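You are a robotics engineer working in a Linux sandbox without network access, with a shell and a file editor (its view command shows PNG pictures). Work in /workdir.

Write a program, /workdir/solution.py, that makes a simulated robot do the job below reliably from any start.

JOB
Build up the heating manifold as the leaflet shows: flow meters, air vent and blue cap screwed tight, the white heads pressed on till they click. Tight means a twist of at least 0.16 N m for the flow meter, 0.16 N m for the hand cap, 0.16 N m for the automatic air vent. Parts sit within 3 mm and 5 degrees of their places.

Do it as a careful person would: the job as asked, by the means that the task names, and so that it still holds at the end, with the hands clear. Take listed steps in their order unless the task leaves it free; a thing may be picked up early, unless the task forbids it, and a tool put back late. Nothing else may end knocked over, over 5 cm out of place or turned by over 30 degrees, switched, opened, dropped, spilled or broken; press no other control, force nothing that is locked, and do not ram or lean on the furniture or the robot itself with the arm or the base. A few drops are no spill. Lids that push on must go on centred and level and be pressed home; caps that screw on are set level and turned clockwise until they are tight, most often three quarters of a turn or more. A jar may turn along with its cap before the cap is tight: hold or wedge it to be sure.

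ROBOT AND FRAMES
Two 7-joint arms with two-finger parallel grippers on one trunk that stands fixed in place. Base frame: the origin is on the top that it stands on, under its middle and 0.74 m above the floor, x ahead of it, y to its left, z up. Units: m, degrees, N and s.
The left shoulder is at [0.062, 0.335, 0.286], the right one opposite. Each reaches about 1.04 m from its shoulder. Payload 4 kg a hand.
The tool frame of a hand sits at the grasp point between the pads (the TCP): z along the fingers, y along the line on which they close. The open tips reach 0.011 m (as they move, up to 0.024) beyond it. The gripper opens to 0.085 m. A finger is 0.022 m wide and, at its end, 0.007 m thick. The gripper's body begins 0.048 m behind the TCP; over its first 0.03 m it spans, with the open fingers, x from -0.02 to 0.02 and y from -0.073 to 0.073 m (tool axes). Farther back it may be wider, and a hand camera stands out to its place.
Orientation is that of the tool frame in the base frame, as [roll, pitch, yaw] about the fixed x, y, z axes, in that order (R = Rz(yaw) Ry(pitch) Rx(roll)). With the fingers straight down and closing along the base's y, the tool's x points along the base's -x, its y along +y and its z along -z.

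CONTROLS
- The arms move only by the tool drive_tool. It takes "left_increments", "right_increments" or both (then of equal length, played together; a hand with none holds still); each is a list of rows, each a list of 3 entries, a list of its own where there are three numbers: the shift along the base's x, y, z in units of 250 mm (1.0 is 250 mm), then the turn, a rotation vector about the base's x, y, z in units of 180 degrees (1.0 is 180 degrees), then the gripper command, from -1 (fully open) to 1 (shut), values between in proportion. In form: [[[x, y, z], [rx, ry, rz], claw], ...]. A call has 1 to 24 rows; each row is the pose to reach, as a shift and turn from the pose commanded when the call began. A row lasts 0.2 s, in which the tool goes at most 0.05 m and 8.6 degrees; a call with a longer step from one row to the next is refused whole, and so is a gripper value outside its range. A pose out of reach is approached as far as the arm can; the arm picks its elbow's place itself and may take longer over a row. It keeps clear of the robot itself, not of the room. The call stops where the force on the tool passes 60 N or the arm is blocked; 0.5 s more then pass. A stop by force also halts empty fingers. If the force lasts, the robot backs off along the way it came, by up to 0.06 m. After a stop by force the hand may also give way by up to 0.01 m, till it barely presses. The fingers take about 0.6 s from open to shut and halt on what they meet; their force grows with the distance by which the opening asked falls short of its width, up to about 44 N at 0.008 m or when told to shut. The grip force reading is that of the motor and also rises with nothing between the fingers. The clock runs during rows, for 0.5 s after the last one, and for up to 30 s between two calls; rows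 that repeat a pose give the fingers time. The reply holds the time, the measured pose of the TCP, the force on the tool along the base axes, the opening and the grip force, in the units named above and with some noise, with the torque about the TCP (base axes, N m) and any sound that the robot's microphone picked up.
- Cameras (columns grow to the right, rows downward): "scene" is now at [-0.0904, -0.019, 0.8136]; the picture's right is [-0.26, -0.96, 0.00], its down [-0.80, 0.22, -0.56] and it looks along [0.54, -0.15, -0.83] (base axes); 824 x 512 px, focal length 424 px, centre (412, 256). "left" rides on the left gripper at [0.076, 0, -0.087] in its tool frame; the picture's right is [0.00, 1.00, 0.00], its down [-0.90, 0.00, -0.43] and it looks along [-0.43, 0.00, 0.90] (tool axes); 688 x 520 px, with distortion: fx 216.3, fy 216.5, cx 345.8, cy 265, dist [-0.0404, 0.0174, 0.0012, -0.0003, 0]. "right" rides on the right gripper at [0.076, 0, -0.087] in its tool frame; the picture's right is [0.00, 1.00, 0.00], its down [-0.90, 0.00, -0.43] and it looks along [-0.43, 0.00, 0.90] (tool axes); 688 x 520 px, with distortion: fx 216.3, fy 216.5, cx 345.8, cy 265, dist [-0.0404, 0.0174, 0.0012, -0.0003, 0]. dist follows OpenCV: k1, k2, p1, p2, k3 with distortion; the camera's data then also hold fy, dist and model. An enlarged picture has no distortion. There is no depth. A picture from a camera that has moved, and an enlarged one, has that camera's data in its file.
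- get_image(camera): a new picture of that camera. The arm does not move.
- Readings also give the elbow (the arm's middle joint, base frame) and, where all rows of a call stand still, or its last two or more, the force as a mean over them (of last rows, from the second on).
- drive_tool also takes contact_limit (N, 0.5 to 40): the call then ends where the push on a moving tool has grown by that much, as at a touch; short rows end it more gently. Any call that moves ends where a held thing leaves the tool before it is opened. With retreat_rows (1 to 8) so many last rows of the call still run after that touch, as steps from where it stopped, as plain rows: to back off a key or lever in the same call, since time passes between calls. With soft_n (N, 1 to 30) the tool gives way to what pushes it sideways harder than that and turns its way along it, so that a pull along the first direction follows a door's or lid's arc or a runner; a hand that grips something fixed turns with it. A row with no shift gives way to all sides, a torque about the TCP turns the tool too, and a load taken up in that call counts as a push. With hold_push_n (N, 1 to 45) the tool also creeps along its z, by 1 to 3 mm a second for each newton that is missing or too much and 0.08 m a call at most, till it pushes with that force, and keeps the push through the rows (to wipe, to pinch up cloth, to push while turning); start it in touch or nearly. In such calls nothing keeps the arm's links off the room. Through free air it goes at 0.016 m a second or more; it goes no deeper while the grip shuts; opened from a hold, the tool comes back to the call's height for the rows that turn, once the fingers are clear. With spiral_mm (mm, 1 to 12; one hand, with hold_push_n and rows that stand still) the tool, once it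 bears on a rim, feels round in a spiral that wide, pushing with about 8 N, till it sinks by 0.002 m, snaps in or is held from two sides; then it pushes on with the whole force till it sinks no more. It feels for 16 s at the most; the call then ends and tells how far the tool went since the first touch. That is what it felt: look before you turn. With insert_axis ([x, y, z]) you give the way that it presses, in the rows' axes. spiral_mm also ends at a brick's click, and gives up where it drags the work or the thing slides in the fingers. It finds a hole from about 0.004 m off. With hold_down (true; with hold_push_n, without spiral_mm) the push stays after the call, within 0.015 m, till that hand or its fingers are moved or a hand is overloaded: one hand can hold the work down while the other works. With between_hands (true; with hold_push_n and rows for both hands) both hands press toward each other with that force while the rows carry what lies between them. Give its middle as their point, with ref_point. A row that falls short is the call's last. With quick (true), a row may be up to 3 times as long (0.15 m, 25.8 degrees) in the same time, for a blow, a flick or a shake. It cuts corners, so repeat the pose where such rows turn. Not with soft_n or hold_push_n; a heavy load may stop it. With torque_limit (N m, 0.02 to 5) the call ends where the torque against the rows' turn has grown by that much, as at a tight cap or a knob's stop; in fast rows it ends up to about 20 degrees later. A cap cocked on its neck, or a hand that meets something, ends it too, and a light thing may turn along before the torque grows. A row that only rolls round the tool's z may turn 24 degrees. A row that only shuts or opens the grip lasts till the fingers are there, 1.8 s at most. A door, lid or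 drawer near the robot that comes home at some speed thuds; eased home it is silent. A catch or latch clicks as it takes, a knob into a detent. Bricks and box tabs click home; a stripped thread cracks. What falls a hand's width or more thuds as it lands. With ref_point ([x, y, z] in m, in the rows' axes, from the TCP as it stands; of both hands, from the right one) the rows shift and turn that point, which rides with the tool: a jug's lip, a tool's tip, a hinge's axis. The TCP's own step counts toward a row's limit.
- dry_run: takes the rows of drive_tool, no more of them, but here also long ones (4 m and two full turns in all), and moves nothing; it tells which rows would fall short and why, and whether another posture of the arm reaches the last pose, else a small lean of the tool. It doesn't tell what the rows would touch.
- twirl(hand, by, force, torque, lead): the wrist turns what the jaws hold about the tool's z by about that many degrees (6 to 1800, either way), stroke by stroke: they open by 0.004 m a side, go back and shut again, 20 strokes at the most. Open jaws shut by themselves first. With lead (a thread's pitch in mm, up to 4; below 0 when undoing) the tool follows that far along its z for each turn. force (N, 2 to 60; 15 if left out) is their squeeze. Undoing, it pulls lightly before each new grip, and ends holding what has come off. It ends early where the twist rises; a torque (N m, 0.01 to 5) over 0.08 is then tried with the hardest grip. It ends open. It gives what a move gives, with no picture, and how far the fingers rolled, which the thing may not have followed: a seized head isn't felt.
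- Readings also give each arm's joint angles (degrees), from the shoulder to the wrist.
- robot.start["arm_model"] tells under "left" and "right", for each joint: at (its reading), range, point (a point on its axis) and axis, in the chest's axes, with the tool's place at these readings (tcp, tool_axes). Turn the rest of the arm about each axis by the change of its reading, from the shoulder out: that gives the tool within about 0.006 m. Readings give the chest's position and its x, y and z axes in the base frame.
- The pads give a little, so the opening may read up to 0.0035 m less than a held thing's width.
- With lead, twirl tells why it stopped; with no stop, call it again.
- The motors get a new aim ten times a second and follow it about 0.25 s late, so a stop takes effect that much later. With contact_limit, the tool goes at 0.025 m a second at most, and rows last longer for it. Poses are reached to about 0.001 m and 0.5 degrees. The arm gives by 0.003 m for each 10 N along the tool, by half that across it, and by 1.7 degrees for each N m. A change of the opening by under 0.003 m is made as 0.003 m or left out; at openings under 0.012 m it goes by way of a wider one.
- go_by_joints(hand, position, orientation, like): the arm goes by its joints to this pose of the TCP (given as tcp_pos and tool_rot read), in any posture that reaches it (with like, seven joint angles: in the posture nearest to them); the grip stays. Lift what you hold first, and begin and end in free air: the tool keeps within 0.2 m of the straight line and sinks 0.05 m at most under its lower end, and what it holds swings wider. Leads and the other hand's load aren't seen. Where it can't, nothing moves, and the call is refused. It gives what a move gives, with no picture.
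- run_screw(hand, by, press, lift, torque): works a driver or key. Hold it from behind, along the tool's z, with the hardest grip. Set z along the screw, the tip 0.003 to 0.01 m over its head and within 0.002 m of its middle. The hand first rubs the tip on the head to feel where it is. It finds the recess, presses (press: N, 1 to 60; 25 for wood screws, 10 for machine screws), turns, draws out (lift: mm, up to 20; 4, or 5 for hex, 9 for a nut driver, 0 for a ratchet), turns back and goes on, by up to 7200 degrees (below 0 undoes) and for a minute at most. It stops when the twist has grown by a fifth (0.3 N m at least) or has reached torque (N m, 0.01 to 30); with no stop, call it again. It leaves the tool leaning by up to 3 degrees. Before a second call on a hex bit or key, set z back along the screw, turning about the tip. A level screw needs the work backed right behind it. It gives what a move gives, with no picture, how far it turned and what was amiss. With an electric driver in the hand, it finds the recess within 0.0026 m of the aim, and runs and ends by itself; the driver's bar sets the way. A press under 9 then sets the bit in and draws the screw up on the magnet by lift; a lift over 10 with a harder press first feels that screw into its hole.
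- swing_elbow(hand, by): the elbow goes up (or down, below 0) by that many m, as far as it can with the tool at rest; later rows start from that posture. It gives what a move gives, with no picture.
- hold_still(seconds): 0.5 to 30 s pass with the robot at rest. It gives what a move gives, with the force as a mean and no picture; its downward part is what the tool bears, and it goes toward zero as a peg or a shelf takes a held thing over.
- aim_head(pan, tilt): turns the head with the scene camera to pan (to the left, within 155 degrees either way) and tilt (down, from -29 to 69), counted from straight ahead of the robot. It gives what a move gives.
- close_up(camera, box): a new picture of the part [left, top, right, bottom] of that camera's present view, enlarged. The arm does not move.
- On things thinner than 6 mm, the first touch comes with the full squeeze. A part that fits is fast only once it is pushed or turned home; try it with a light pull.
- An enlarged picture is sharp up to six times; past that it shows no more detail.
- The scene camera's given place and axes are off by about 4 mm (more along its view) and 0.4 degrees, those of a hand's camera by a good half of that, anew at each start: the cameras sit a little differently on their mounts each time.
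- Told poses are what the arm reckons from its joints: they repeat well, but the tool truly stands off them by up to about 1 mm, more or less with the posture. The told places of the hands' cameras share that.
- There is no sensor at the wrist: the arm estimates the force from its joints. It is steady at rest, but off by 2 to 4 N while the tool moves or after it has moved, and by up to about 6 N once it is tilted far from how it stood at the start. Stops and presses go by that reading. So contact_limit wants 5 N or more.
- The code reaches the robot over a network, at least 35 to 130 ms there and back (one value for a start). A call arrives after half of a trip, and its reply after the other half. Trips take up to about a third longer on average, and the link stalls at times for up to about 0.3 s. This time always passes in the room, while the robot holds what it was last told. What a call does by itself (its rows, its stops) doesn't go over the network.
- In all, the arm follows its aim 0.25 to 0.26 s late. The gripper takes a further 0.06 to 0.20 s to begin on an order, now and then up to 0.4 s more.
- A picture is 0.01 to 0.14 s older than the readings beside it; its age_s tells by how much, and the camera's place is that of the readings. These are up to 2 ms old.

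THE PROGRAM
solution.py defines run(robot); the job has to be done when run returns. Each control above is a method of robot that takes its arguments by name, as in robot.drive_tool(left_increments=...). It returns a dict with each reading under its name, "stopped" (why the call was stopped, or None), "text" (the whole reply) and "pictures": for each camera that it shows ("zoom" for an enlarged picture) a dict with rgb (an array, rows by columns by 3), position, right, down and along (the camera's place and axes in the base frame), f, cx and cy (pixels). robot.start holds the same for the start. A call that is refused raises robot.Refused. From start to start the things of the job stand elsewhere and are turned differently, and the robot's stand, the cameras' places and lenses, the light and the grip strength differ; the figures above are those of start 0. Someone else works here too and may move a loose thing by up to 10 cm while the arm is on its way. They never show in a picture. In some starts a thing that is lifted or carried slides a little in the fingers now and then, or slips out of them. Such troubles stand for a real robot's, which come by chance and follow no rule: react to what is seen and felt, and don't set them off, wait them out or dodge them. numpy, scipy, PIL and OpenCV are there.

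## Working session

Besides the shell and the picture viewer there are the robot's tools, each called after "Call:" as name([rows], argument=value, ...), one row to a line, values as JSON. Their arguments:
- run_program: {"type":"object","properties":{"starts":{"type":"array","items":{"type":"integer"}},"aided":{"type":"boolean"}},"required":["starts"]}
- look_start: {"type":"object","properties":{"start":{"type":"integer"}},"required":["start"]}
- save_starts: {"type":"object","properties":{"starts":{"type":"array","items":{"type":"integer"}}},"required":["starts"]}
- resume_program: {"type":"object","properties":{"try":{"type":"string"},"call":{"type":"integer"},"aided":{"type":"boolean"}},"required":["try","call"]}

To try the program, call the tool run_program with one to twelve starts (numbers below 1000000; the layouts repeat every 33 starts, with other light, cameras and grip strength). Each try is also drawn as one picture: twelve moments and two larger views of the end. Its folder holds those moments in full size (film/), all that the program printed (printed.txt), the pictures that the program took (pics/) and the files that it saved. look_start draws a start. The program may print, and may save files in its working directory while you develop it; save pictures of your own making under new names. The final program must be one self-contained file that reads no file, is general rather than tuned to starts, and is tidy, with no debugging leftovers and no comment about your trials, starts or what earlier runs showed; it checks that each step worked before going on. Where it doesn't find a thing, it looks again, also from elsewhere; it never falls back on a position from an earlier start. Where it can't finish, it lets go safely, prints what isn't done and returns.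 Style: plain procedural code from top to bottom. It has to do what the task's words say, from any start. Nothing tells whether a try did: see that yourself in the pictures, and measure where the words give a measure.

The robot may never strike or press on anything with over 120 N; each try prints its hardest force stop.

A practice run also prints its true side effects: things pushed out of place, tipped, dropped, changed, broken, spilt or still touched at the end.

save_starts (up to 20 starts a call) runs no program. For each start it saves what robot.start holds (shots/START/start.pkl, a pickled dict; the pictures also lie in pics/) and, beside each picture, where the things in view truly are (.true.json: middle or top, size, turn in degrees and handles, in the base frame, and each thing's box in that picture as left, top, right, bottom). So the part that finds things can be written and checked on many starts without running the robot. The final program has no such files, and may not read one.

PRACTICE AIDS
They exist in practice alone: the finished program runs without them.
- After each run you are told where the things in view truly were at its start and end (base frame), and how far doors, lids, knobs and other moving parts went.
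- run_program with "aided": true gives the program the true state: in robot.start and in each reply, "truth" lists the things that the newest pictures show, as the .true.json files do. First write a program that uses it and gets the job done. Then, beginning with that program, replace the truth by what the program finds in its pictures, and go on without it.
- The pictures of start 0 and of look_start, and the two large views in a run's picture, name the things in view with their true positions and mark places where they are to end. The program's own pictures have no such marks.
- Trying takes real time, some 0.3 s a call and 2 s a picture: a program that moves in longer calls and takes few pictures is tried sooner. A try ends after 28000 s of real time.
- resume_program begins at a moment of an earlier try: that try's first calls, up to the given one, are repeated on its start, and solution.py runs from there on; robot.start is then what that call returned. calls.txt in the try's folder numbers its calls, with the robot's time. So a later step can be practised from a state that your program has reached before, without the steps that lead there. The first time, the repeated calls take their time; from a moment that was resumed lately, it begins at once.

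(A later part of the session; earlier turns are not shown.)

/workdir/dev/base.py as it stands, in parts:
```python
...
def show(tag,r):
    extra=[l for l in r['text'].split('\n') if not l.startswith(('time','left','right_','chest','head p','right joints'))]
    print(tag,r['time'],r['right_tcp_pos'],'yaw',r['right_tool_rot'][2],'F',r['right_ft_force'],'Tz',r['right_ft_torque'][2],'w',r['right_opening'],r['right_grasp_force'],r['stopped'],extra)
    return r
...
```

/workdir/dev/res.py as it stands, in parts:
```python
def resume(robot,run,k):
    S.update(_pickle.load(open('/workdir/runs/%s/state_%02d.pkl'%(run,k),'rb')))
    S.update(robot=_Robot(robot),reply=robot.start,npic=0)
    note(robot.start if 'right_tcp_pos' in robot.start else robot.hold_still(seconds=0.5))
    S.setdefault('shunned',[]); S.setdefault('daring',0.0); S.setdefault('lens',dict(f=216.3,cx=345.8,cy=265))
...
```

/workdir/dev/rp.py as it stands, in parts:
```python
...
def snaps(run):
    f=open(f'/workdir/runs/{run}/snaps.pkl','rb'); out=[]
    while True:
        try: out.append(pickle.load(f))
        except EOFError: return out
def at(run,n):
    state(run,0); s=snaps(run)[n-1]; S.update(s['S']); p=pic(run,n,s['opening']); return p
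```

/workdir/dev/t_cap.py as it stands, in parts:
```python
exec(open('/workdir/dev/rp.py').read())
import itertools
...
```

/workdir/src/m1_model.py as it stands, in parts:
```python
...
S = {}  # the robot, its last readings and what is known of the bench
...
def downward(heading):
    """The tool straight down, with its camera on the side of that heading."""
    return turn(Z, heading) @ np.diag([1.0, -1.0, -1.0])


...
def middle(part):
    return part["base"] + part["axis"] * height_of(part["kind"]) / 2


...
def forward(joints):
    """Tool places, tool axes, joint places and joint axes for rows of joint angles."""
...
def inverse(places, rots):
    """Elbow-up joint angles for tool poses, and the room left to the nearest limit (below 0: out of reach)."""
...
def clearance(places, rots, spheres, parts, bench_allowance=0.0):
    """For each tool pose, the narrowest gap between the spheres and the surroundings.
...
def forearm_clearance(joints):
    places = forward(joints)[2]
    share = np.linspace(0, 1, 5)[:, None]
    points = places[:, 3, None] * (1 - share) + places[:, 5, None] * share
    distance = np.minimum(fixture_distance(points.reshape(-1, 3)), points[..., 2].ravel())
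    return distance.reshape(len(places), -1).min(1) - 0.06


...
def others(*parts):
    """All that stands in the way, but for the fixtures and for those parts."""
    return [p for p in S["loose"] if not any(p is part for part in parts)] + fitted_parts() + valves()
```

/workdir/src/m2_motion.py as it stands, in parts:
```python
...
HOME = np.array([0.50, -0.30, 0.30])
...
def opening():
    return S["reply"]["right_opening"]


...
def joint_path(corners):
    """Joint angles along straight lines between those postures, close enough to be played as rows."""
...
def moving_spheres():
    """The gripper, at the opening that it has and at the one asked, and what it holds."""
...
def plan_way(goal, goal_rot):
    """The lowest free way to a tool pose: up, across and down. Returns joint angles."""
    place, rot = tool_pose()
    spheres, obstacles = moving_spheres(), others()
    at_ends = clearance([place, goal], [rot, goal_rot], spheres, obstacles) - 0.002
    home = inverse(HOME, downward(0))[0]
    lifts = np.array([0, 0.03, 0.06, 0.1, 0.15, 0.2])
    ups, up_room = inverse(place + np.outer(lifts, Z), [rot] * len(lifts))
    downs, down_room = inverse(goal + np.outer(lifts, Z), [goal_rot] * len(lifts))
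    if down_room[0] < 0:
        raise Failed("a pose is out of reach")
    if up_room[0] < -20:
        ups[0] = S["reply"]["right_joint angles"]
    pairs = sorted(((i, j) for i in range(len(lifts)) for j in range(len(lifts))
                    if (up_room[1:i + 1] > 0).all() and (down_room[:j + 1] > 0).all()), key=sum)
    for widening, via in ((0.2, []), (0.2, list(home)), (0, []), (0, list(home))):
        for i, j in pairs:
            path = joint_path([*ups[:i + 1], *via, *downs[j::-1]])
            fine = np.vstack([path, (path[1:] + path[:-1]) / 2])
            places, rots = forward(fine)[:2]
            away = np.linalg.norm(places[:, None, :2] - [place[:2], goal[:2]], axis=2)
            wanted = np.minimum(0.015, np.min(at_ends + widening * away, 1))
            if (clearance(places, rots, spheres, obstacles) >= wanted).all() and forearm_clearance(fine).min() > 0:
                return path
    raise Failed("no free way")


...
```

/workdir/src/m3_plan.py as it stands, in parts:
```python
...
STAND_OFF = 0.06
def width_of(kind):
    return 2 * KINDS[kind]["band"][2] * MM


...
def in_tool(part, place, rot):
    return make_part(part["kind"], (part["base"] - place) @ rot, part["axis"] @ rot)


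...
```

Call:
run_program(starts=[28,29,30,31,32,21], aided=true)

```text
start 28: the program ran to its end; ended at 1661 s after 649 calls; force stops 0; side effects: none; picture: runs/051_start28/film.png
truly, at the start (base frame, m): heating manifold middle [0.567, -0.221, 0.053], turned 0.0 degrees; seat bush middle [0.618, -0.364, 0.009], turned -130.0 degrees; lock ring middle [0.342, -0.251, 0.006], turned 71.0 degrees; valve insert middle [0.777, -0.441, 0.011], turned 88.0 degrees; seat bush middle [0.855, -0.26, 0.009], turned -153.0 degrees; lock ring middle [0.296, -0.36, 0.006], turned 5.0 degrees; valve insert middle [0.734, -0.412, 0.011], turned -39.0 degrees; seat bush middle [0.452, -0.387, 0.009], turned -100.0 degrees; lock ring middle [0.381, -0.423, 0.006], turned 10.0 degrees; valve insert middle [0.543, -0.352, 0.011], turned 2.0 degrees; dial thermometer middle [0.856, -0.431, 0.016], turned -83.0 degrees; flow meter middle [0.597, -0.41, 0.013], turned -174.0 degrees; flow meter middle [0.306, -0.475, 0.013], turned 18.0 degrees; flow meter middle [0.529, -0.401, 0.013], turned 4.0 degrees; actuator head middle [0.453, -0.445, 0.019], turned 91.0 degrees; actuator head middle [0.68, -0.351, 0.019], turned -92.0 degrees
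truly, at the end (base frame, m): heating manifold middle [0.567, -0.221, 0.053], turned 0.0 degrees; seat bush middle [0.504, -0.18, 0.098], turned -129.0 degrees; lock ring middle [0.342, -0.251, 0.006], turned 71.0 degrees; valve insert middle [0.777, -0.441, 0.011], turned 88.0 degrees; seat bush middle [0.562, -0.181, 0.098], turned -102.0 degrees; lock ring middle [0.296, -0.36, 0.006], turned 5.0 degrees; valve insert middle [0.734, -0.412, 0.011], turned -39.0 degrees; seat bush middle [0.452, -0.387, 0.009], turned -100.0 degrees; lock ring middle [0.381, -0.423, 0.006], turned 10.0 degrees; valve insert middle [0.62, -0.353, 0.008], turned 149.0 degrees; dial thermometer middle [0.643, -0.328, 0.016], turned -47.0 degrees; flow meter middle [0.597, -0.412, 0.013], turned -130.0 degrees; flow meter middle [0.306, -0.475, 0.013], turned 18.0 degrees; flow meter middle [0.529, -0.404, 0.013], turned -40.0 degrees; actuator head middle [0.471, -0.354, 0.024], turned 125.0 degrees; actuator head middle [0.68, -0.351, 0.019], turned -92.0 degrees
seat bush on red port 3: no seat bush is to be found
seat bush on red port 3: the fingers can't get at the seat bush
seat bush on red port 3: the fingers can't get at the seat bush
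seat bush on red port 3: the fingers can't get at the seat bush
seat bush on red port 3: the fingers can't get at the seat bush
seat bush on red port 3: the fingers can't get at the seat bush
seat bush on red port 3: no seat bush is to be found
seat bush on red port 3: the fingers can't get at the seat bush
seat bush on red port 3: the fingers can't get at the seat bush
seat bush on red port 3: the fingers can't get at the seat bush
Stopped: it did not work in several tries
Not done: seat bush on red port 3
Not done: flow meter on red port 1
Not done: flow meter on red port 2
Not done: flow meter on red port 3
Not done: lock ring on red port 1
Not done: lock ring on red port 2
Not done: lock ring on red port 3
Not done: air vent on red port 4
Not done: valve insert on blue port 1
Not done: valve insert on blue port 2
Not done: valve insert on blue port 3
Not done: hand cap on blue port 2
Not done: actuator head on blue port 1
Not done: actuator head on blue port 3
Not done: thermometer on blue port 4

start 29: the program ran to its end; ended at 3883 s after 1740 calls; force stops 0; side effects: floor cap on the floor; picture: runs/051_start29/film.png
truly, at the start (base frame, m): heating manifold middle [0.524, -0.12, 0.053], turned 0.0 degrees; seat bush middle [0.34, -0.064, 0.009], turned -26.0 degrees; lock ring middle [0.328, -0.127, 0.006], turned 89.0 degrees; valve insert middle [0.415, -0.348, 0.011], turned 52.0 degrees; seat bush middle [0.243, -0.135, 0.009], turned -148.0 degrees; lock ring middle [0.283, -0.267, 0.006], turned -66.0 degrees; valve insert middle [0.407, -0.251, 0.011], turned 139.0 degrees; seat bush middle [0.443, -0.293, 0.009], turned 131.0 degrees; lock ring middle [0.282, -0.352, 0.006], turned -81.0 degrees; valve insert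 middle [0.464, -0.243, 0.011], turned -47.0 degrees; dial thermometer middle [0.578, -0.315, 0.016], turned -11.0 degrees; flow meter middle [0.363, -0.299, 0.013], turned -86.0 degrees; flow meter middle [0.556, -0.251, 0.013], turned -7.0 degrees; flow meter middle [0.715, -0.118, 0.013], turned 81.0 degrees; actuator head middle [0.507, -0.341, 0.019], turned -124.0 degrees; actuator head middle [0.658, -0.249, 0.019], turned 149.0 degrees
truly, at the end (base frame, m): heating manifold middle [0.525, -0.119, 0.053], turned 0.0 degrees; seat bush middle [0.578, -0.079, 0.098], turned -18.0 degrees; lock ring middle [0.461, -0.078, 0.123], turned 87.0 degrees; valve insert middle [0.577, -0.159, 0.073], turned 55.0 degrees; seat bush middle [0.519, -0.079, 0.098], turned -150.0 degrees; lock ring middle [0.518, -0.079, 0.123], turned 15.0 degrees; valve insert middle [0.518, -0.159, 0.073], turned 144.0 degrees; seat bush middle [0.461, -0.078, 0.098], turned 133.0 degrees; lock ring middle [0.577, -0.08, 0.123], turned 26.0 degrees; valve insert middle [0.461, -0.158, 0.073], turned -52.0 degrees; dial thermometer middle [0.594, -0.348, 0.013], turned -105.0 degrees; flow meter middle [0.519, -0.079, 0.126], turned -45.0 degrees; flow meter middle [0.461, -0.079, 0.126], turned -81.0 degrees; flow meter middle [0.577, -0.08, 0.126], turned -44.0 degrees; actuator head middle [0.521, -0.371, 0.019], turned -59.0 degrees; actuator head middle [0.658, -0.249, 0.019], turned 149.0 degrees
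hand cap on blue port 2: no hand cap is to be found
hand cap on blue port 2: no hand cap is to be found
hand cap on blue port 2: no hand cap is to be found
hand cap on blue port 2: no hand cap is to be found
hand cap on blue port 2: no hand cap is to be found
hand cap on blue port 2: no hand cap is to be found
hand cap on blue port 2: no hand cap is to be found
hand cap on blue port 2: no hand cap is to be found
hand cap on blue port 2: no hand cap is to be found
hand cap on blue port 2: no hand cap is to be found
Stopped: it did not work in several tries
Not done: hand cap on blue port 2
Not done: actuator head on blue port 1
Not done: actuator head on blue port 3
Not done: thermometer on blue port 4

start 30: the program ran to its end; ended at 469 s after 197 calls; force stops 0; side effects: none; picture: runs/051_start30/film.png
truly, at the start (base frame, m): heating manifold middle [0.474, -0.22, 0.053], turned 0.0 degrees; seat bush middle [0.403, -0.346, 0.009], turned 36.0 degrees; lock ring middle [0.41, -0.448, 0.006], turned 102.0 degrees; valve insert middle [0.637, -0.258, 0.011], turned 82.0 degrees; seat bush middle [0.301, -0.448, 0.009], turned -152.0 degrees; lock ring middle [0.199, -0.357, 0.006], turned 90.0 degrees; valve insert middle [0.648, -0.37, 0.011], turned 12.0 degrees; seat bush middle [0.286, -0.153, 0.009], turned 66.0 degrees; lock ring middle [0.194, -0.283, 0.006], turned -15.0 degrees; valve insert middle [0.679, -0.248, 0.011], turned -116.0 degrees; dial thermometer middle [0.661, -0.192, 0.016], turned 90.0 degrees; flow meter middle [0.515, -0.345, 0.013], turned -93.0 degrees; flow meter middle [0.46, -0.383, 0.013], turned -104.0 degrees; flow meter middle [0.226, -0.218, 0.013], turned -156.0 degrees; actuator head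 middle [0.582, -0.407, 0.019], turned -103.0 degrees; actuator head middle [0.285, -0.394, 0.019], turned 18.0 degrees
truly, at the end (base frame, m): heating manifold middle [0.474, -0.22, 0.053], turned 0.0 degrees; seat bush middle [0.411, -0.18, 0.098], turned 41.0 degrees; lock ring middle [0.41, -0.448, 0.006], turned 102.0 degrees; valve insert middle [0.673, -0.423, 0.011], turned 26.0 degrees; seat bush middle [0.469, -0.18, 0.098], turned -142.0 degrees; lock ring middle [0.199, -0.357, 0.006], turned 90.0 degrees; valve insert middle [0.643, -0.381, 0.011], turned 46.0 degrees; seat bush middle [0.287, -0.154, 0.009], turned 66.0 degrees; lock ring middle [0.194, -0.283, 0.006], turned -15.0 degrees; valve insert middle [0.679, -0.248, 0.011], turned -116.0 degrees; dial thermometer middle [0.647, -0.345, 0.016], turned -115.0 degrees; flow meter middle [0.515, -0.345, 0.013], turned -93.0 degrees; flow meter middle [0.46, -0.383, 0.013], turned -104.0 degrees; flow meter middle [0.226, -0.218, 0.013], turned -156.0 degrees; actuator head middle [0.555, -0.444, 0.019], turned 10.0 degrees; actuator head middle [0.285, -0.394, 0.019], turned 18.0 degrees
seat bush on red port 3: no free way
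seat bush on red port 3: no free way
seat bush on red port 3: no free way
seat bush on red port 3: no free way
seat bush on red port 3: no free way
seat bush on red port 3: no free way
seat bush on red port 3: no free way
seat bush on red port 3: no free way
seat bush on red port 3: no free way
seat bush on red port 3: no free way
Stopped: it did not work in several tries
Not done: seat bush on red port 3
Not done: flow meter on red port 1
Not done: flow meter on red port 2
Not done: flow meter on red port 3
Not done: lock ring on red port 1
Not done: lock ring on red port 2
Not done: lock ring on red port 3
Not done: air vent on red port 4
Not done: valve insert on blue port 1
Not done: valve insert on blue port 2
Not done: valve insert on blue port 3
Not done: hand cap on blue port 2
Not done: actuator head on blue port 1
Not done: actuator head on blue port 3
Not done: thermometer on blue port 4

start 31: the program ran to its end; ended at 4277 s after 1668 calls; force stops 0; side effects: floor insert0 on the floor; picture: runs/051_start31/film.png
truly, at the start (base frame, m): heating manifold middle [0.524, -0.12, 0.053], turned 0.0 degrees; seat bush middle [0.296, -0.123, 0.009], turned -167.0 degrees; lock ring middle [0.244, -0.142, 0.006], turned 144.0 degrees; valve insert middle [0.596, -0.291, 0.011], turned 172.0 degrees; seat bush middle [0.525, -0.359, 0.009], turned 12.0 degrees; lock ring middle [0.376, -0.311, 0.006], turned -56.0 degrees; valve insert middle [0.465, -0.331, 0.011], turned -57.0 degrees; seat bush middle [0.617, -0.256, 0.009], turned 179.0 degrees; lock ring middle [0.255, -0.295, 0.006], turned 144.0 degrees; valve insert middle [0.322, -0.328, 0.011], turned 128.0 degrees; dial thermometer middle [0.79, -0.148, 0.016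], turned -71.0 degrees; flow meter middle [0.269, -0.229, 0.013], turned -115.0 degrees; flow meter middle [0.353, -0.224, 0.013], turned -10.0 degrees; flow meter middle [0.699, -0.131, 0.013], turned -46.0 degrees; actuator head middle [0.532, -0.269, 0.019], turned 180.0 degrees; actuator head middle [0.693, -0.239, 0.019], turned 16.0 degrees
truly, at the end (base frame, m): heating manifold middle [0.524, -0.12, 0.053], turned 0.0 degrees; seat bush middle [0.577, -0.08, 0.098], turned -169.0 degrees; lock ring middle [0.518, -0.081, 0.123], turned 142.0 degrees; valve insert middle [0.582, -1.71, -0.729], turned -47.0 degrees; seat bush middle [0.518, -0.08, 0.098], turned 17.0 degrees; lock ring middle [0.459, -0.081, 0.123], turned -52.0 degrees; valve insert middle [0.461, -0.16, 0.073], turned -57.0 degrees; seat bush middle [0.46, -0.08, 0.098], turned -177.0 degrees; lock ring middle [0.577, -0.08, 0.123], turned -121.0 degrees; valve insert middle [0.519, -0.16, 0.073], turned 135.0 degrees; dial thermometer middle [0.574, -0.324, 0.013], turned -153.0 degrees; flow meter middle [0.518, -0.08, 0.126], turned 133.0 degrees; flow meter middle [0.46, -0.08, 0.126], turned 133.0 degrees; flow meter middle [0.576, -0.08, 0.126], turned -69.0 degrees; actuator head middle [0.526, -0.247, 0.024], turned -156.0 degrees; actuator head middle [0.693, -0.239, 0.019], turned 16.0 degrees
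valve insert on blue port 3: no valve insert is to be found
valve insert on blue port 3: no valve insert is to be found
valve insert on blue port 3: no valve insert is to be found
valve insert on blue port 3: no valve insert is to be found
valve insert on blue port 3: no valve insert is to be found
valve insert on blue port 3: no valve insert is to be found
valve insert on blue port 3: no valve insert is to be found
valve insert on blue port 3: no valve insert is to be found
valve insert on blue port 3: no valve insert is to be found
valve insert on blue port 3: no valve insert is to be found
Stopped: it did not work in several tries
Not done: valve insert on blue port 3
Not done: hand cap on blue port 2
Not done: actuator head on blue port 1
Not done: actuator head on blue port 3
Not done: thermometer on blue port 4

start 32: the program ran to its end; ended at 4051 s after 1872 calls; force stops 0; side effects: floor cap on the floor; picture: runs/051_start32/film.png
truly, at the start (base frame, m): heating manifold middle [0.5, -0.128, 0.053], turned 0.0 degrees; seat bush middle [0.601, -0.255, 0.009], turned 2.0 degrees; lock ring middle [0.261, -0.321, 0.006], turned -27.0 degrees; valve insert middle [0.503, -0.327, 0.011], turned 92.0 degrees; seat bush middle [0.393, -0.352, 0.009], turned 123.0 degrees; lock ring middle [0.348, -0.295, 0.006], turned -102.0 degrees; valve insert middle [0.679, -0.351, 0.011], turned -3.0 degrees; seat bush middle [0.502, -0.282, 0.009], turned -106.0 degrees; lock ring middle [0.557, -0.267, 0.006], turned 61.0 degrees; valve insert middle [0.352, -0.349, 0.011], turned -101.0 degrees; dial thermometer middle [0.817, -0.165, 0.016], turned 63.0 degrees; flow meter middle [0.287, -0.253, 0.013], turned -26.0 degrees; flow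 meter middle [0.292, -0.144, 0.013], turned -66.0 degrees; flow meter middle [0.422, -0.287, 0.013], turned -89.0 degrees; actuator head middle [0.759, -0.316, 0.019], turned 46.0 degrees; actuator head middle [0.715, -0.174, 0.019], turned -69.0 degrees
truly, at the end (base frame, m): heating manifold middle [0.5, -0.127, 0.053], turned 0.0 degrees; seat bush middle [0.494, -0.087, 0.098], turned 5.0 degrees; lock ring middle [0.553, -0.087, 0.123], turned -28.0 degrees; valve insert middle [0.553, -0.167, 0.073], turned 38.0 degrees; seat bush middle [0.553, -0.087, 0.098], turned 129.0 degrees; lock ring middle [0.493, -0.087, 0.123], turned -98.0 degrees; valve insert middle [0.437, -0.167, 0.073], turned 9.0 degrees; seat bush middle [0.436, -0.087, 0.098], turned -108.0 degrees; lock ring middle [0.436, -0.087, 0.123], turned 66.0 degrees; valve insert middle [0.494, -0.167, 0.073], turned -101.0 degrees; dial thermometer middle [0.475, -0.325, 0.013], turned 53.0 degrees; flow meter middle [0.552, -0.087, 0.126], turned 109.0 degrees; flow meter middle [0.436, -0.088, 0.126], turned 126.0 degrees; flow meter middle [0.494, -0.087, 0.126], turned 135.0 degrees; actuator head middle [0.575, -0.358, 0.019], turned -174.0 degrees; actuator head middle [0.842, -0.128, 0.019], turned -12.0 degrees
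air vent on red port 4: the air vent slipped out
hand cap on blue port 2: no hand cap is to be found
hand cap on blue port 2: no hand cap is to be found
hand cap on blue port 2: no hand cap is to be found
hand cap on blue port 2: no hand cap is to be found
hand cap on blue port 2: no hand cap is to be found
hand cap on blue port 2: no hand cap is to be found
hand cap on blue port 2: no hand cap is to be found
hand cap on blue port 2: no hand cap is to be found
hand cap on blue port 2: no hand cap is to be found
hand cap on blue port 2: no hand cap is to be found
Stopped: it did not work in several tries
Not done: hand cap on blue port 2
Not done: actuator head on blue port 1
Not done: actuator head on blue port 3
Not done: thermometer on blue port 4

start 21: the program ran to its end; ended at 2068 s after 823 calls; force stops 0; side effects: none; picture: runs/051_start21/film.png
truly, at the start (base frame, m): heating manifold middle [0.474, -0.22, 0.053], turned 0.0 degrees; seat bush middle [0.251, -0.457, 0.009], turned 38.0 degrees; lock ring middle [0.396, -0.414, 0.006], turned 179.0 degrees; valve insert middle [0.35, -0.472, 0.011], turned 12.0 degrees; lock ring middle [0.395, -0.344, 0.006], turned 3.0 degrees; valve insert middle [0.292, -0.317, 0.011], turned -43.0 degrees; seat bush middle [0.236, -0.415, 0.009], turned 5.0 degrees; lock ring middle [0.245, -0.127, 0.006], turned -54.0 degrees; valve insert middle [0.667, -0.241, 0.011], turned 72.0 degrees; dial thermometer middle [0.677, -0.441, 0.016], turned -121.0 degrees; flow meter middle [0.326, -0.384, 0.013], turned 74.0 degrees; flow meter middle [0.235, -0.3, 0.013], turned -24.0 degrees; flow meter middle [0.578, -0.366, 0.013], turned 116.0 degrees; actuator head middle [0.485, -0.36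, 0.019], turned -77.0 degrees; actuator head middle [0.778, -0.32, 0.019], turned -97.0 degrees; hand cap middle [0.645, -0.342, 0.014], turned -10.0 degrees
truly, at the end (base frame, m): heating manifold middle [0.473, -0.221, 0.053], turned 0.0 degrees; seat bush middle [0.468, -0.181, 0.098], turned 34.0 degrees; lock ring middle [0.468, -0.181, 0.123], turned -179.0 degrees; valve insert middle [0.41, -0.261, 0.073], turned 6.0 degrees; lock ring middle [0.41, -0.181, 0.123], turned 8.0 degrees; valve insert middle [0.468, -0.261, 0.073], turned -42.0 degrees; seat bush middle [0.526, -0.18, 0.098], turned 1.0 degrees; lock ring middle [0.525, -0.181, 0.123], turned -79.0 degrees; valve insert middle [0.526, -0.261, 0.073], turned 79.0 degrees; dial thermometer middle [0.584, -0.26, 0.078], turned 150.0 degrees; flow meter middle [0.525, -0.181, 0.126], turned -75.0 degrees; flow meter middle [0.409, -0.181, 0.126], turned -102.0 degrees; flow meter middle [0.467, -0.181, 0.126], turned -73.0 degrees; actuator head middle [0.409, -0.261, 0.097], turned -156.0 degrees; actuator head middle [0.525, -0.261, 0.097], turned -77.0 degrees; hand cap middle [0.467, -0.261, 0.087], turned -6.0 degrees
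```

```bash
cd /workdir; for s in 29 31 32; do echo "== $s"; grep -E "DROPPED|survey" runs/051_start$s/log.txt | head -7 | cut -c1-130; done; echo; grep -v "   #" runs/051_start28/log.txt | cut -c1-420 | sed -n '1,75p'
```

```text
== 29
  57.7 survey 17 of 17 pic 14 ring@[-567.   37.] t0; head@[-191.  140.] t90; bush@[-509.  326.] t0; ring@[-566.  122.] t0; meter@[
 129.8 DROPPED hand cap []
 182.4 DROPPED actuator head ['head@[-328.   19.] t90 truth-est [ 0.  -0.8  0. ] tilt 90/90', 'head@[-192.  140.] t90 truth-est [ 
 236.8 DROPPED air vent ['vent@[-339.   77.] t90 -']
 261.2 DROPPED valve insert ['insert@[-187.   40.] t0 truth-est [ 0.3 -0.5  0. ] tilt 0/0', 'insert@[-442.  138.] t0 truth-est [0.
 285.8 DROPPED thermometer ['thermometer@[-255.   41.] t50 truth-est [ 0.1  0.1 -0.1] tilt 49/50']
 395.0 survey 16 of 17 pic 59 ring@[-567.   37.] t0; ring@[-565.  122.] t0; ring@[-521.  262.] t0; head@[-328.   18.] t90; head@[-
== 31
  59.4 survey 17 of 17 pic 14 ring@[-595.   93.] t0; ring@[-474.   78.] t0; ring@[-606.  246.] t0; head@[-157.  150.] t90; head@[-
 111.3 DROPPED hand cap ['cap@[-427.  136.] t0 -']
 163.1 DROPPED actuator head ['head@[-324.  143.] t0 truth-est [ 0. -1.  0.] tilt 0/0', 'head@[-157.  150.] t90 truth-est [0.4 0.1
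 249.2 DROPPED air vent ['vent@[-194.   87.] t90 -']
 273.0 DROPPED valve insert ['insert@[-528.   61.] t0 truth-est [-0.1 -0.4  0. ] tilt 0/0', 'insert@[-384.   58.] t0 truth-est [-0
 318.6 DROPPED thermometer ['thermometer@[-276.   65.] t50 truth-est [-0.  -0.5 -0.1] tilt 49/50']
 434.4 survey 16 of 17 pic 61 ring@[-474.   78.] t0; ring@[-595.   93.] t0; ring@[-606.  247.] t0; head@[-157.  149.] t90; insert@
== 32
  57.9 survey 17 of 17 pic 14 ring@[-502.   95.] t0; ring@[-589.   69.] t0; ring@[-292.  122.] t0; insert@[-171.   37.] t0; insert
 131.2 DROPPED hand cap ['cap@[-256.   18.] t0 -']
 192.5 DROPPED actuator head ['head@[-275.   32.] t90 truth-est [-0.  -0.7  0. ] tilt 90/90', 'head@[-134.  214.] t90 truth-est [-
 237.7 DROPPED valve insert ['insert@[-161.  167.] t139 truth-est [-0.7  0.3 -0.8] tilt 140/139', 'insert@[-498.   40.] t0 truth-e
 282.1 DROPPED thermometer ['thermometer@[-375.   64.] t50 truth-est [-0.3 -0.1 -0.1] tilt 49/50']
 389.0 survey 16 of 17 pic 58 ring@[-588.   67.] t0; ring@[-501.   94.] t0; ring@[-292.  122.] t0; head@[-275.   32.] t90; insert@
 523.3 survey 16 of 17 pic 84 ring@[-588.   67.] t0; ring@[-502.   94.] t0; ring@[-292.  122.] t0; head@[-274.   32.] t90; head@[-

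   6.2 straighten [-8.0, 20.1, 32.2, 80.5, -10.6, 82.4, -140.0]
  38.4 mount [0.78, 3.08, 2.54, -0.02, 0.15, 0.12] manifold [ 561.9 -220.7    0. ] -0.33 bench [ 899.  -490.8    0. ] -0.28
  56.6 survey 17 of 17 pic 14 ring@[-603.  129.] t0; ring@[-557.  238.] t0; ring@[-518.   66.] t0; insert@[-123.   48.] t0; head@[-219.  138.] t90; meter@[-302.   79.] t101; insert@[-166.   77.] t0; meter@[-593.   14.] t101; insert@[-356.  137.] t0; head@[-446.   44.] t90; thermometer@[-43.  59.] t0; meter@[-370.   88.] t101; cap@[-143.  276.] t0; vent@[-68. 294.] t90; bush@[-44. 229.] t0; bush@[-281.  125.] t0; bush
  90.0 look cap@[-143.  276.] t0 -> cap@[-144.  276.] t0 m0.79 - pic 15
  90.0 grip then None w 31 cost 0.9 margin 16.6 gap 7 lean 0 call 35
 100.5 picked True w 0.0317
 111.2 DROPPED hand cap ['cap@[-476.  159.] t0 -']
 117.0 look head@[-446.   44.] t90 -> head@[-446.   44.] t90 m0.88 truth-est [-0.9 -0.4  0. ] tilt 90/90 pic 18
 117.0 grip then 0 w 38 cost 4.9 margin 9.8 gap 7 lean 50 call 47
 128.9 picked True w 0.0382
 141.5 set head@[-458.   45.] t0
 144.5 look head@[-458.   45.] t0 -> head@[-457.   45.] t0 m0.89 truth-est [-0.4 -0.4  0. ] tilt 0/0 pic 20
 144.5 grip then None w 38 cost 0.0 margin 16.6 gap 7 lean 0 call 58
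 154.8 picked True w 0.0371
 164.3 DROPPED actuator head ['head@[-428.  135.] t0 truth-est [-1. -0.  0.] tilt 0/0', 'head@[-219.  138.] t90 truth-est [-1.1  0.7  0. ] tilt 90/90']
 170.6 look vent@[-68. 294.] t90 -> vent@[-68. 294.] t90 m0.72 - pic 23
 170.6 grip then 90 w 34 cost 7.0 margin 10.3 gap 7 lean 20 call 70
 180.9 picked True w 0.0335
 192.9 set vent@[-443.   45.] t90
 194.7 look vent@[-443.   45.] t90 -> vent@[-445.   46.] t90 m0.75 - pic 25
 194.7 grip then 0 w 34 cost 5.2 margin 12.9 gap 7 lean 40 call 81
 205.6 picked True w 0.0335
 218.5 set vent@[-458.   45.] t0
 221.9 look vent@[-458.   45.] t0 -> vent@[-457.   46.] t0 m0.78 - pic 27
 221.9 grip then None w 34 cost 0.0 margin 20.3 gap 7 lean 0 call 92
 233.1 picked True w 0.0338
 240.9 DROPPED air vent ['vent@[-450.   69.] t90 -']
 246.9 look insert@[-356.  136.] t0 -> insert@[-356.  137.] t0 m0.90 truth-est [-0.8  0.4  0. ] tilt 0/0 pic 30
 246.9 grip then None w 16 cost 0.0 margin 12.9 gap 7 lean 0 call 104
 257.2 picked True w 0.0155
 266.9 DROPPED valve insert ['insert@[-302.  155.] t90 truth-est [-1.3  0.3  0. ] tilt 90/90', 'insert@[-123.   48.] t0 truth-est [-0.1  0.1  0. ] tilt 0/0', 'insert@[-166.   77.] t0 truth-est [-0.1  0.4  0. ] tilt 0/0']
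 273.5 look thermometer@[-43.  59.] t0 -> thermometer@[-43.  58.] t0 m0.84 truth-est [-0.8  0.1  0.5] tilt 0/0 pic 33
 273.5 grip then 0 w 40 cost 4.1 margin 11.5 gap 7 lean 20 call 116
 283.0 picked True w 0.0392
 293.7 set thermometer@[-218.   45.] t0
 296.2 look thermometer@[-218.   45.] t0 -> thermometer@[-217.   45.] t0 m0.83 truth-est [-1.2  0.3  0.5] tilt 0/0 pic 35
 296.2 grip then None w 40 cost 0.0 margin 26.3 gap 7 lean 0 call 127
 305.4 picked True w 0.0396
 313.8 DROPPED thermometer ['thermometer@[-256.  166.] t50 truth-est [-0.6 -4.5  2.9] tilt 180/50']
 430.7 survey 16 of 17 pic 61 ring@[-603.  129.] t0; ring@[-518.   66.] t0; ring@[-557.  238.] t0; insert@[-123.   48.] t0; head@[-219.  138.] t90; insert@[-166.   77.] t0; meter@[-302.   79.] t101; meter@[-593.   14.] t101; cap@[-475.  159.] t0; vent@[-450.   69.] t90; meter@[-370.   86.] t101; insert@[-279.  135.] t90; bush@[-44. 228.] t0; head@[-428.  135.] t0; thermometer@[-256.  162.] t180; bush@[-278.  119.] t0
 430.7 == ('seat bush', 'red', 1) call 185
 460.9 port red 1 origin [ 562.1 -221.     0. ] truth-est [-1.1  0.   0. ]
 464.3 look bush@[-278.  119.] t0 -> bush@[-278.  119.] t0 m0.82 truth-est [-0.6  0.4  0.5] tilt 0/0 pic 63
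 486.5 straighten [-74.5, 1.7, -60.8, 124.9, 1.9, 54.2, 12.5]
 580.6 survey 16 of 17 pic 87 ring@[-603.  129.] t0; ring@[-518.   66.] t0; ring@[-557.  238.] t0; head@[-219.  138.] t90; insert@[-122.   48.] t0; meter@[-302.   80.] t101; insert@[-165.   77.] t0; vent@[-450.   69.] t90; meter@[-370.   86.] t101; meter@[-593.   14.] t101; cap@[-475.  159.] t0; insert@[-279.  136.] t90; bush@[-44. 229.] t0; head@[-428.  135.] t0; thermometer@[-256.  162.] t180; bush@[-278.  120.] t0
 607.2 look bush@[-278.  120.] t0 -> bush@[-278.  119.] t0 m0.81 truth-est [-0.9  0.6  0.5] tilt 0/0 pic 88
 607.2 grip then None w 16 cost 3.0 margin 6.4 gap 7 lean 0 call 241
 619.7 picked True w 0.0158
 622.4 over port True in hand truth-est [-0.6  0.3  0.4] tilt 0/0 pic 90
 627.8 pushed in False True base-port [-0.1  0.3 -8.7]
 642.1 felt ('seat bush', 'red', 1) [8.1 0.1]
 642.1 == ('seat bush', 'red', 2) call 261
 643.4 port red 2 origin [ 561.8 -220.5    0. ] truth-est [-0.8 -0.4  0. ]
 646.9 look bush@[-44. 229.] t0 -> bush@[-44. 229.] t0 m0.81 truth-est [-1.2  0.3  0.5] tilt 0/0 pic 92
 754.8 survey 15 of 16 pic 116 ring@[-603.  128.] t0; ring@[-518.   66.] t0; ring@[-557.  237.] t0; head@[-219.  138.] t90; insert@[-123.   48.] t0; insert@[-166.   77.] t0; meter@[-593.   14.] t101; meter@[-301.   77.] t101; vent@[-450.   69.] t90; meter@[-370.   86.] t101; cap@[-476.  158.] t0; head@[-428.  135.] t0; insert@[-279.  136.] t90; bush@[-44. 228.] t0; thermometer@[-256.  161.] t180
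 780.9 look bush@[-44. 228.] t0 -> bush@[-44. 229.] t0 m0.81 truth-est [-0.7  0.5  0.5] tilt 0/0 pic 117
 780.9 grip then 0 w 16 cost 5.3 margin 10.3 gap 7 lean 20 call 315
 789.6 picked True w 0.0155
 800.3 set bush@[-338.  150.] t0
 802.1 look bush@[-338.  150.] t0 -> bush@[-337.  150.] t0 m0.90 truth-est [-1.  -0.   0.5] tilt 0/0 pic 119
 802.1 grip then None w 16 cost 0.1 margin 9.6 gap 7 lean 0 call 326
 814.4 picked True w 0.0158
 816.5 over port True in hand truth-est [-1.4  0.8  0.7] tilt 0/0 pic 121
 821.9 pushed in False True base-port [ 0.8  0.  -8.9]
 836.2 felt ('seat bush', 'red', 2) [8.5 0. ]
 836.2 == ('seat bush', 'red', 3) call 346
 838.1 port red 3 origin [ 562.2 -220.4    0. ] truth-est [-1.2 -0.6  0. ]
 838.1 FAILED no seat bush is to be found call 348 pic 122
 840.5 port red 3 origin [ 562.3 -220.3    0. ] truth-est [-1.3 -0.7  0. ]
 903.6 survey 15 of 15 pic 139 ring@[-519.   66.] t0; ring@[-604.  129.] t0; ring@[-557.  238.] t0; head@[-219.  138.] t90; insert@[-123.   48.] t0; insert@[-166.   77.] t0; meter@[-370.   86.] t101; meter@[-302.   78.] t101; meter@[-593.   14.] t101; vent@[-450.   70.] t90; cap@[-476.  159.] t0; head@[-428.  135.] t0; insert@[-279.  136.] t90; thermometer@[-256.  162.] t180; bush@[-447.  102.] t0
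 923.2 look bush@[-447.  102.] t0 -> bush@[-447.  102.] t0 m0.80 truth-est [-0.6 -0.1  0.5] tilt 0/0 pic 140
 923.2 drag bush@[-447.  102.] t0
 923.2   plan None
 923.2 FAILED the fingers can't get at the seat bush call 385 pic 140
 937.0 port red 3 origin [ 562.1 -220.3    0. ] truth-est [-1.1 -0.7  0. ]
```

```bash
cd /workdir && tail -32 runs/051_start30/log.txt | cut -c1-200
```

```text
 384.9 grip then None w 16 cost 1.3 margin 13.1 gap 7 lean 0 call 162
 391.0    #165 drive contact=12 [ 300.6 -448.5   33.1] F [-1.3, -0.7, 1.2] w 0.03  
 396.4 picked True w 0.0155
 399.4 over port True in hand truth-est [-0.6 -0.3  0.3] tilt 0/0 pic 48
 399.4    #170 drive contact=7 [ 468.9 -179.5  137.1] F [-1.0, 1.0, 1.8] w 0.0155 touch 
 402.3    #171 drive hold_pu=30 [ 469.1 -179.9  130.2] F [-10.2, -3.8, 30.6] w 0.0155  
 404.4 pushed in False True base-port [ 0.4 -0.6 -9.1]
 409.9    #178 drive contact=7 [ 469.4 -179.5  137.9] F [-1.6, -0.6, 1.9] w 0.0 touch 
 412.3    #179 drive contact=7 [ 469.  -179.6  137.9] F [-1.8, -1.2, 1.7] w 0.0 touch 
 413.4    #180 drive hold_pu=31.499999999999996 [ 469.3 -179.6  130. ] F [-10.9, -3.4, 31.4] w 0.0  
 417.3 felt ('seat bush', 'red', 2) [8.  0.1]
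 417.3 == ('seat bush', 'red', 3) call 182
 418.4 port red 3 origin [ 467.9 -219.8    0. ] truth-est [ 0.1 -0.2  0. ]
 420.9 look bush@[-513.  336.] t0 -> bush@[-513.  336.] t0 m0.90 truth-est [-0.7  0.   0.5] tilt 0/0 pic 50
 420.9 grip then 0 w 16 cost 8.9 margin 4.0 gap 7 lean 10 call 186
 427.4    #189 drive contact=12 [ 286.3 -153.7   29.5] F [-1.9, 0.4, 1.7] w 0.03  
 432.8 picked True w 0.0155
 432.8 FAILED no free way call 191 pic 51
 432.8 FAILED no free way call 191 pic 51
 432.8 FAILED no free way call 191 pic 51
 432.8 FAILED no free way call 191 pic 51
 432.8 FAILED no free way call 191 pic 51
 432.8 FAILED no free way call 191 pic 51
 432.8 FAILED no free way call 191 pic 51
 432.8 FAILED no free way call 191 pic 51
 432.8 FAILED no free way call 191 pic 51
 432.8 FAILED no free way call 191 pic 51
 432.8 FAILED it did not work in several tries call 191 pic 51
 456.8    #193 drive contact=6 [ 287.  -153.4   29.6] F [-1.1, 0.8, 1.9] w 0.0155 touch 
 461.1 straighten [43.1, 20.2, 22.9, 137.6, -40.7, 27.8, -62.6]
 462.9    #197 go_by  [ 500.1 -300.1  300.3] F [-1.5, 0.1, -0.3] w 0.0296  
 468.6 end 2 cpu 149
```

```bash
cd /workdir && cat > dev/t_way.py <<'E'
exec(open('/workdir/dev/rp.py').read())
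run,n=sys.argv[1],int(sys.argv[2])
at(run,n); s=snaps(run)[n-1]
place,rot=s['tool']; place=place+STAND_OFF*rot[:,2]
part=min(S['loose'],key=lambda p:np.linalg.norm(middle(p)-place))
print(place,rot,part)
w=width_of(part['kind'])
S['held']=dict(in_tool(part,place,rot),width=w); S['loose']=[p for p in S['loose'] if p is not part]
def put(place):
    j=inverse(place,rot)
    S['reply']={'right_tcp_pos':place,'right_tool_rot':Rotation.from_matrix(rot).as_euler('xyz',degrees=True),'right_opening':w,'right_joint angles':j[0][0]}
    S['width']=0
    return j
put(place)
print('above',clearance(place + np.outer([0.004, 0.015, 0.03, 0.05], Z), [rot] * 4, moving_spheres(), others())*1e3)
for pl in (place+0.025*Z,place+0.003*Z-STAND_OFF*rot[:,2]):
    print(put(pl))
    lifts=np.array([0,0.01,0.02,0.03,0.06,0.1,0.15,0.2])
    ups,room=inverse(pl+np.outer(lifts,Z),[rot]*len(lifts))
    print(room, clearance(pl+np.outer(lifts,Z),[rot]*len(lifts),moving_spheres(),others())*1e3, forearm_clearance(ups)*1e3)
    for goal in (HOME,np.array([0.45,-0.38,0.1])):
        try: print(len(plan_way(goal,downward(0))))
        except Failed as e: print(e)
    spheres,obstacles=moving_spheres(),others()
    home=inverse(HOME,downward(0))[0]
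    for i in (0,3,5,7):
        path=joint_path([ups[i],home[0]]); P,R=forward(path)[:2]
        print(lifts[i],' c',np.round(clearance(P,R,spheres,obstacles)*1e3), (forearm_clearance(path)*1e3).min())
E
python3 dev/t_way.py 051_start30 51; sed -n '/seat bush., .red., 3/,$p' runs/051_start30/log.txt | head -3
```

```text
[ 0.29 -0.15  0.03] [[ 0.2  -0.98 -0.04]
 [-0.96 -0.21  0.18]
 [-0.18 -0.   -0.98]] {'kind': 'seat bush', 'base': array([ 0.29, -0.15,  0.  ]), 'axis': array([0., 0., 1.]), 'score': np.float64(400.0707179368843), 'match': np.float64(0.9021814215964445), 'moves': 0}
above [4.   3.27 8.1  4.82]
(array([[ 26.82,  26.51,   0.  , 138.69, -40.23,  15.69, -65.9 ]]), array([6.31]))
[ 6.31  6.82  7.39  8.02 10.22 13.84 19.31 25.68] [ 6.29  7.04  5.34  4.06 13.48 33.59 58.72 83.85] [118.48 122.02 126.03 130.48 146.17 171.51 208.25 218.13]
no free way
no free way
0.0  c [  6.  -4.  -6. -10. -11.  -4.  10.  21.  38.  55.  75.  99. 128. 160. 193.] 118.47829022247231
0.03  c [  4.  -2.   1.   7.   3.  17.  28.  45.  65.  83. 106. 133. 163. 193.] 130.47924067834757
0.1  c [ 34.  38.  45.  51.  60.  69.  78.  90. 104. 118. 134. 152. 172. 193.] 171.51009123030087
0.2  c [ 84.  90.  98. 106. 116. 127. 139. 151. 158. 164. 172. 182. 193.] 218.13078449436563
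(array([[ 24.55,  19.25,   0.  , 136.95, -26.03,  23.68, -78.65]]), array([8.05]))
[ 8.05  8.77  9.55 10.38 13.14 17.42 23.59 30.57] [ 11.09  15.04  19.87  26.16  41.24  61.35  86.48 111.61] [131.39 136.59 142.14 148.02 167.41 196.45 220.7  219.82]
15
16
0.0  c [ 11.   9.  13.   2.   6.  19.  33.  49.  69.  87. 110. 136. 164. 193.] 131.39337188432825
0.03  c [ 26.  29.  20.  21.  32.  43.  55.  69.  87. 103. 122. 145. 169. 193.] 148.02331262909252
0.1  c [ 61.  67.  75.  84.  93. 100. 108. 119. 132. 144. 159. 176. 193.] 196.4452222140981
0.2  c [112. 117. 123. 130. 138. 147. 157. 168. 174. 176. 180. 186. 193.] 219.81534131033797
 417.3 == ('seat bush', 'red', 3) call 182
 418.4 port red 3 origin [ 467.9 -219.8    0. ] truth-est [ 0.1 -0.2  0. ]
 420.9 look bush@[-513.  336.] t0 -> bush@[-513.  336.] t0 m0.90 truth-est [-0.7  0.   0.5] tilt 0/0 pic 50
```

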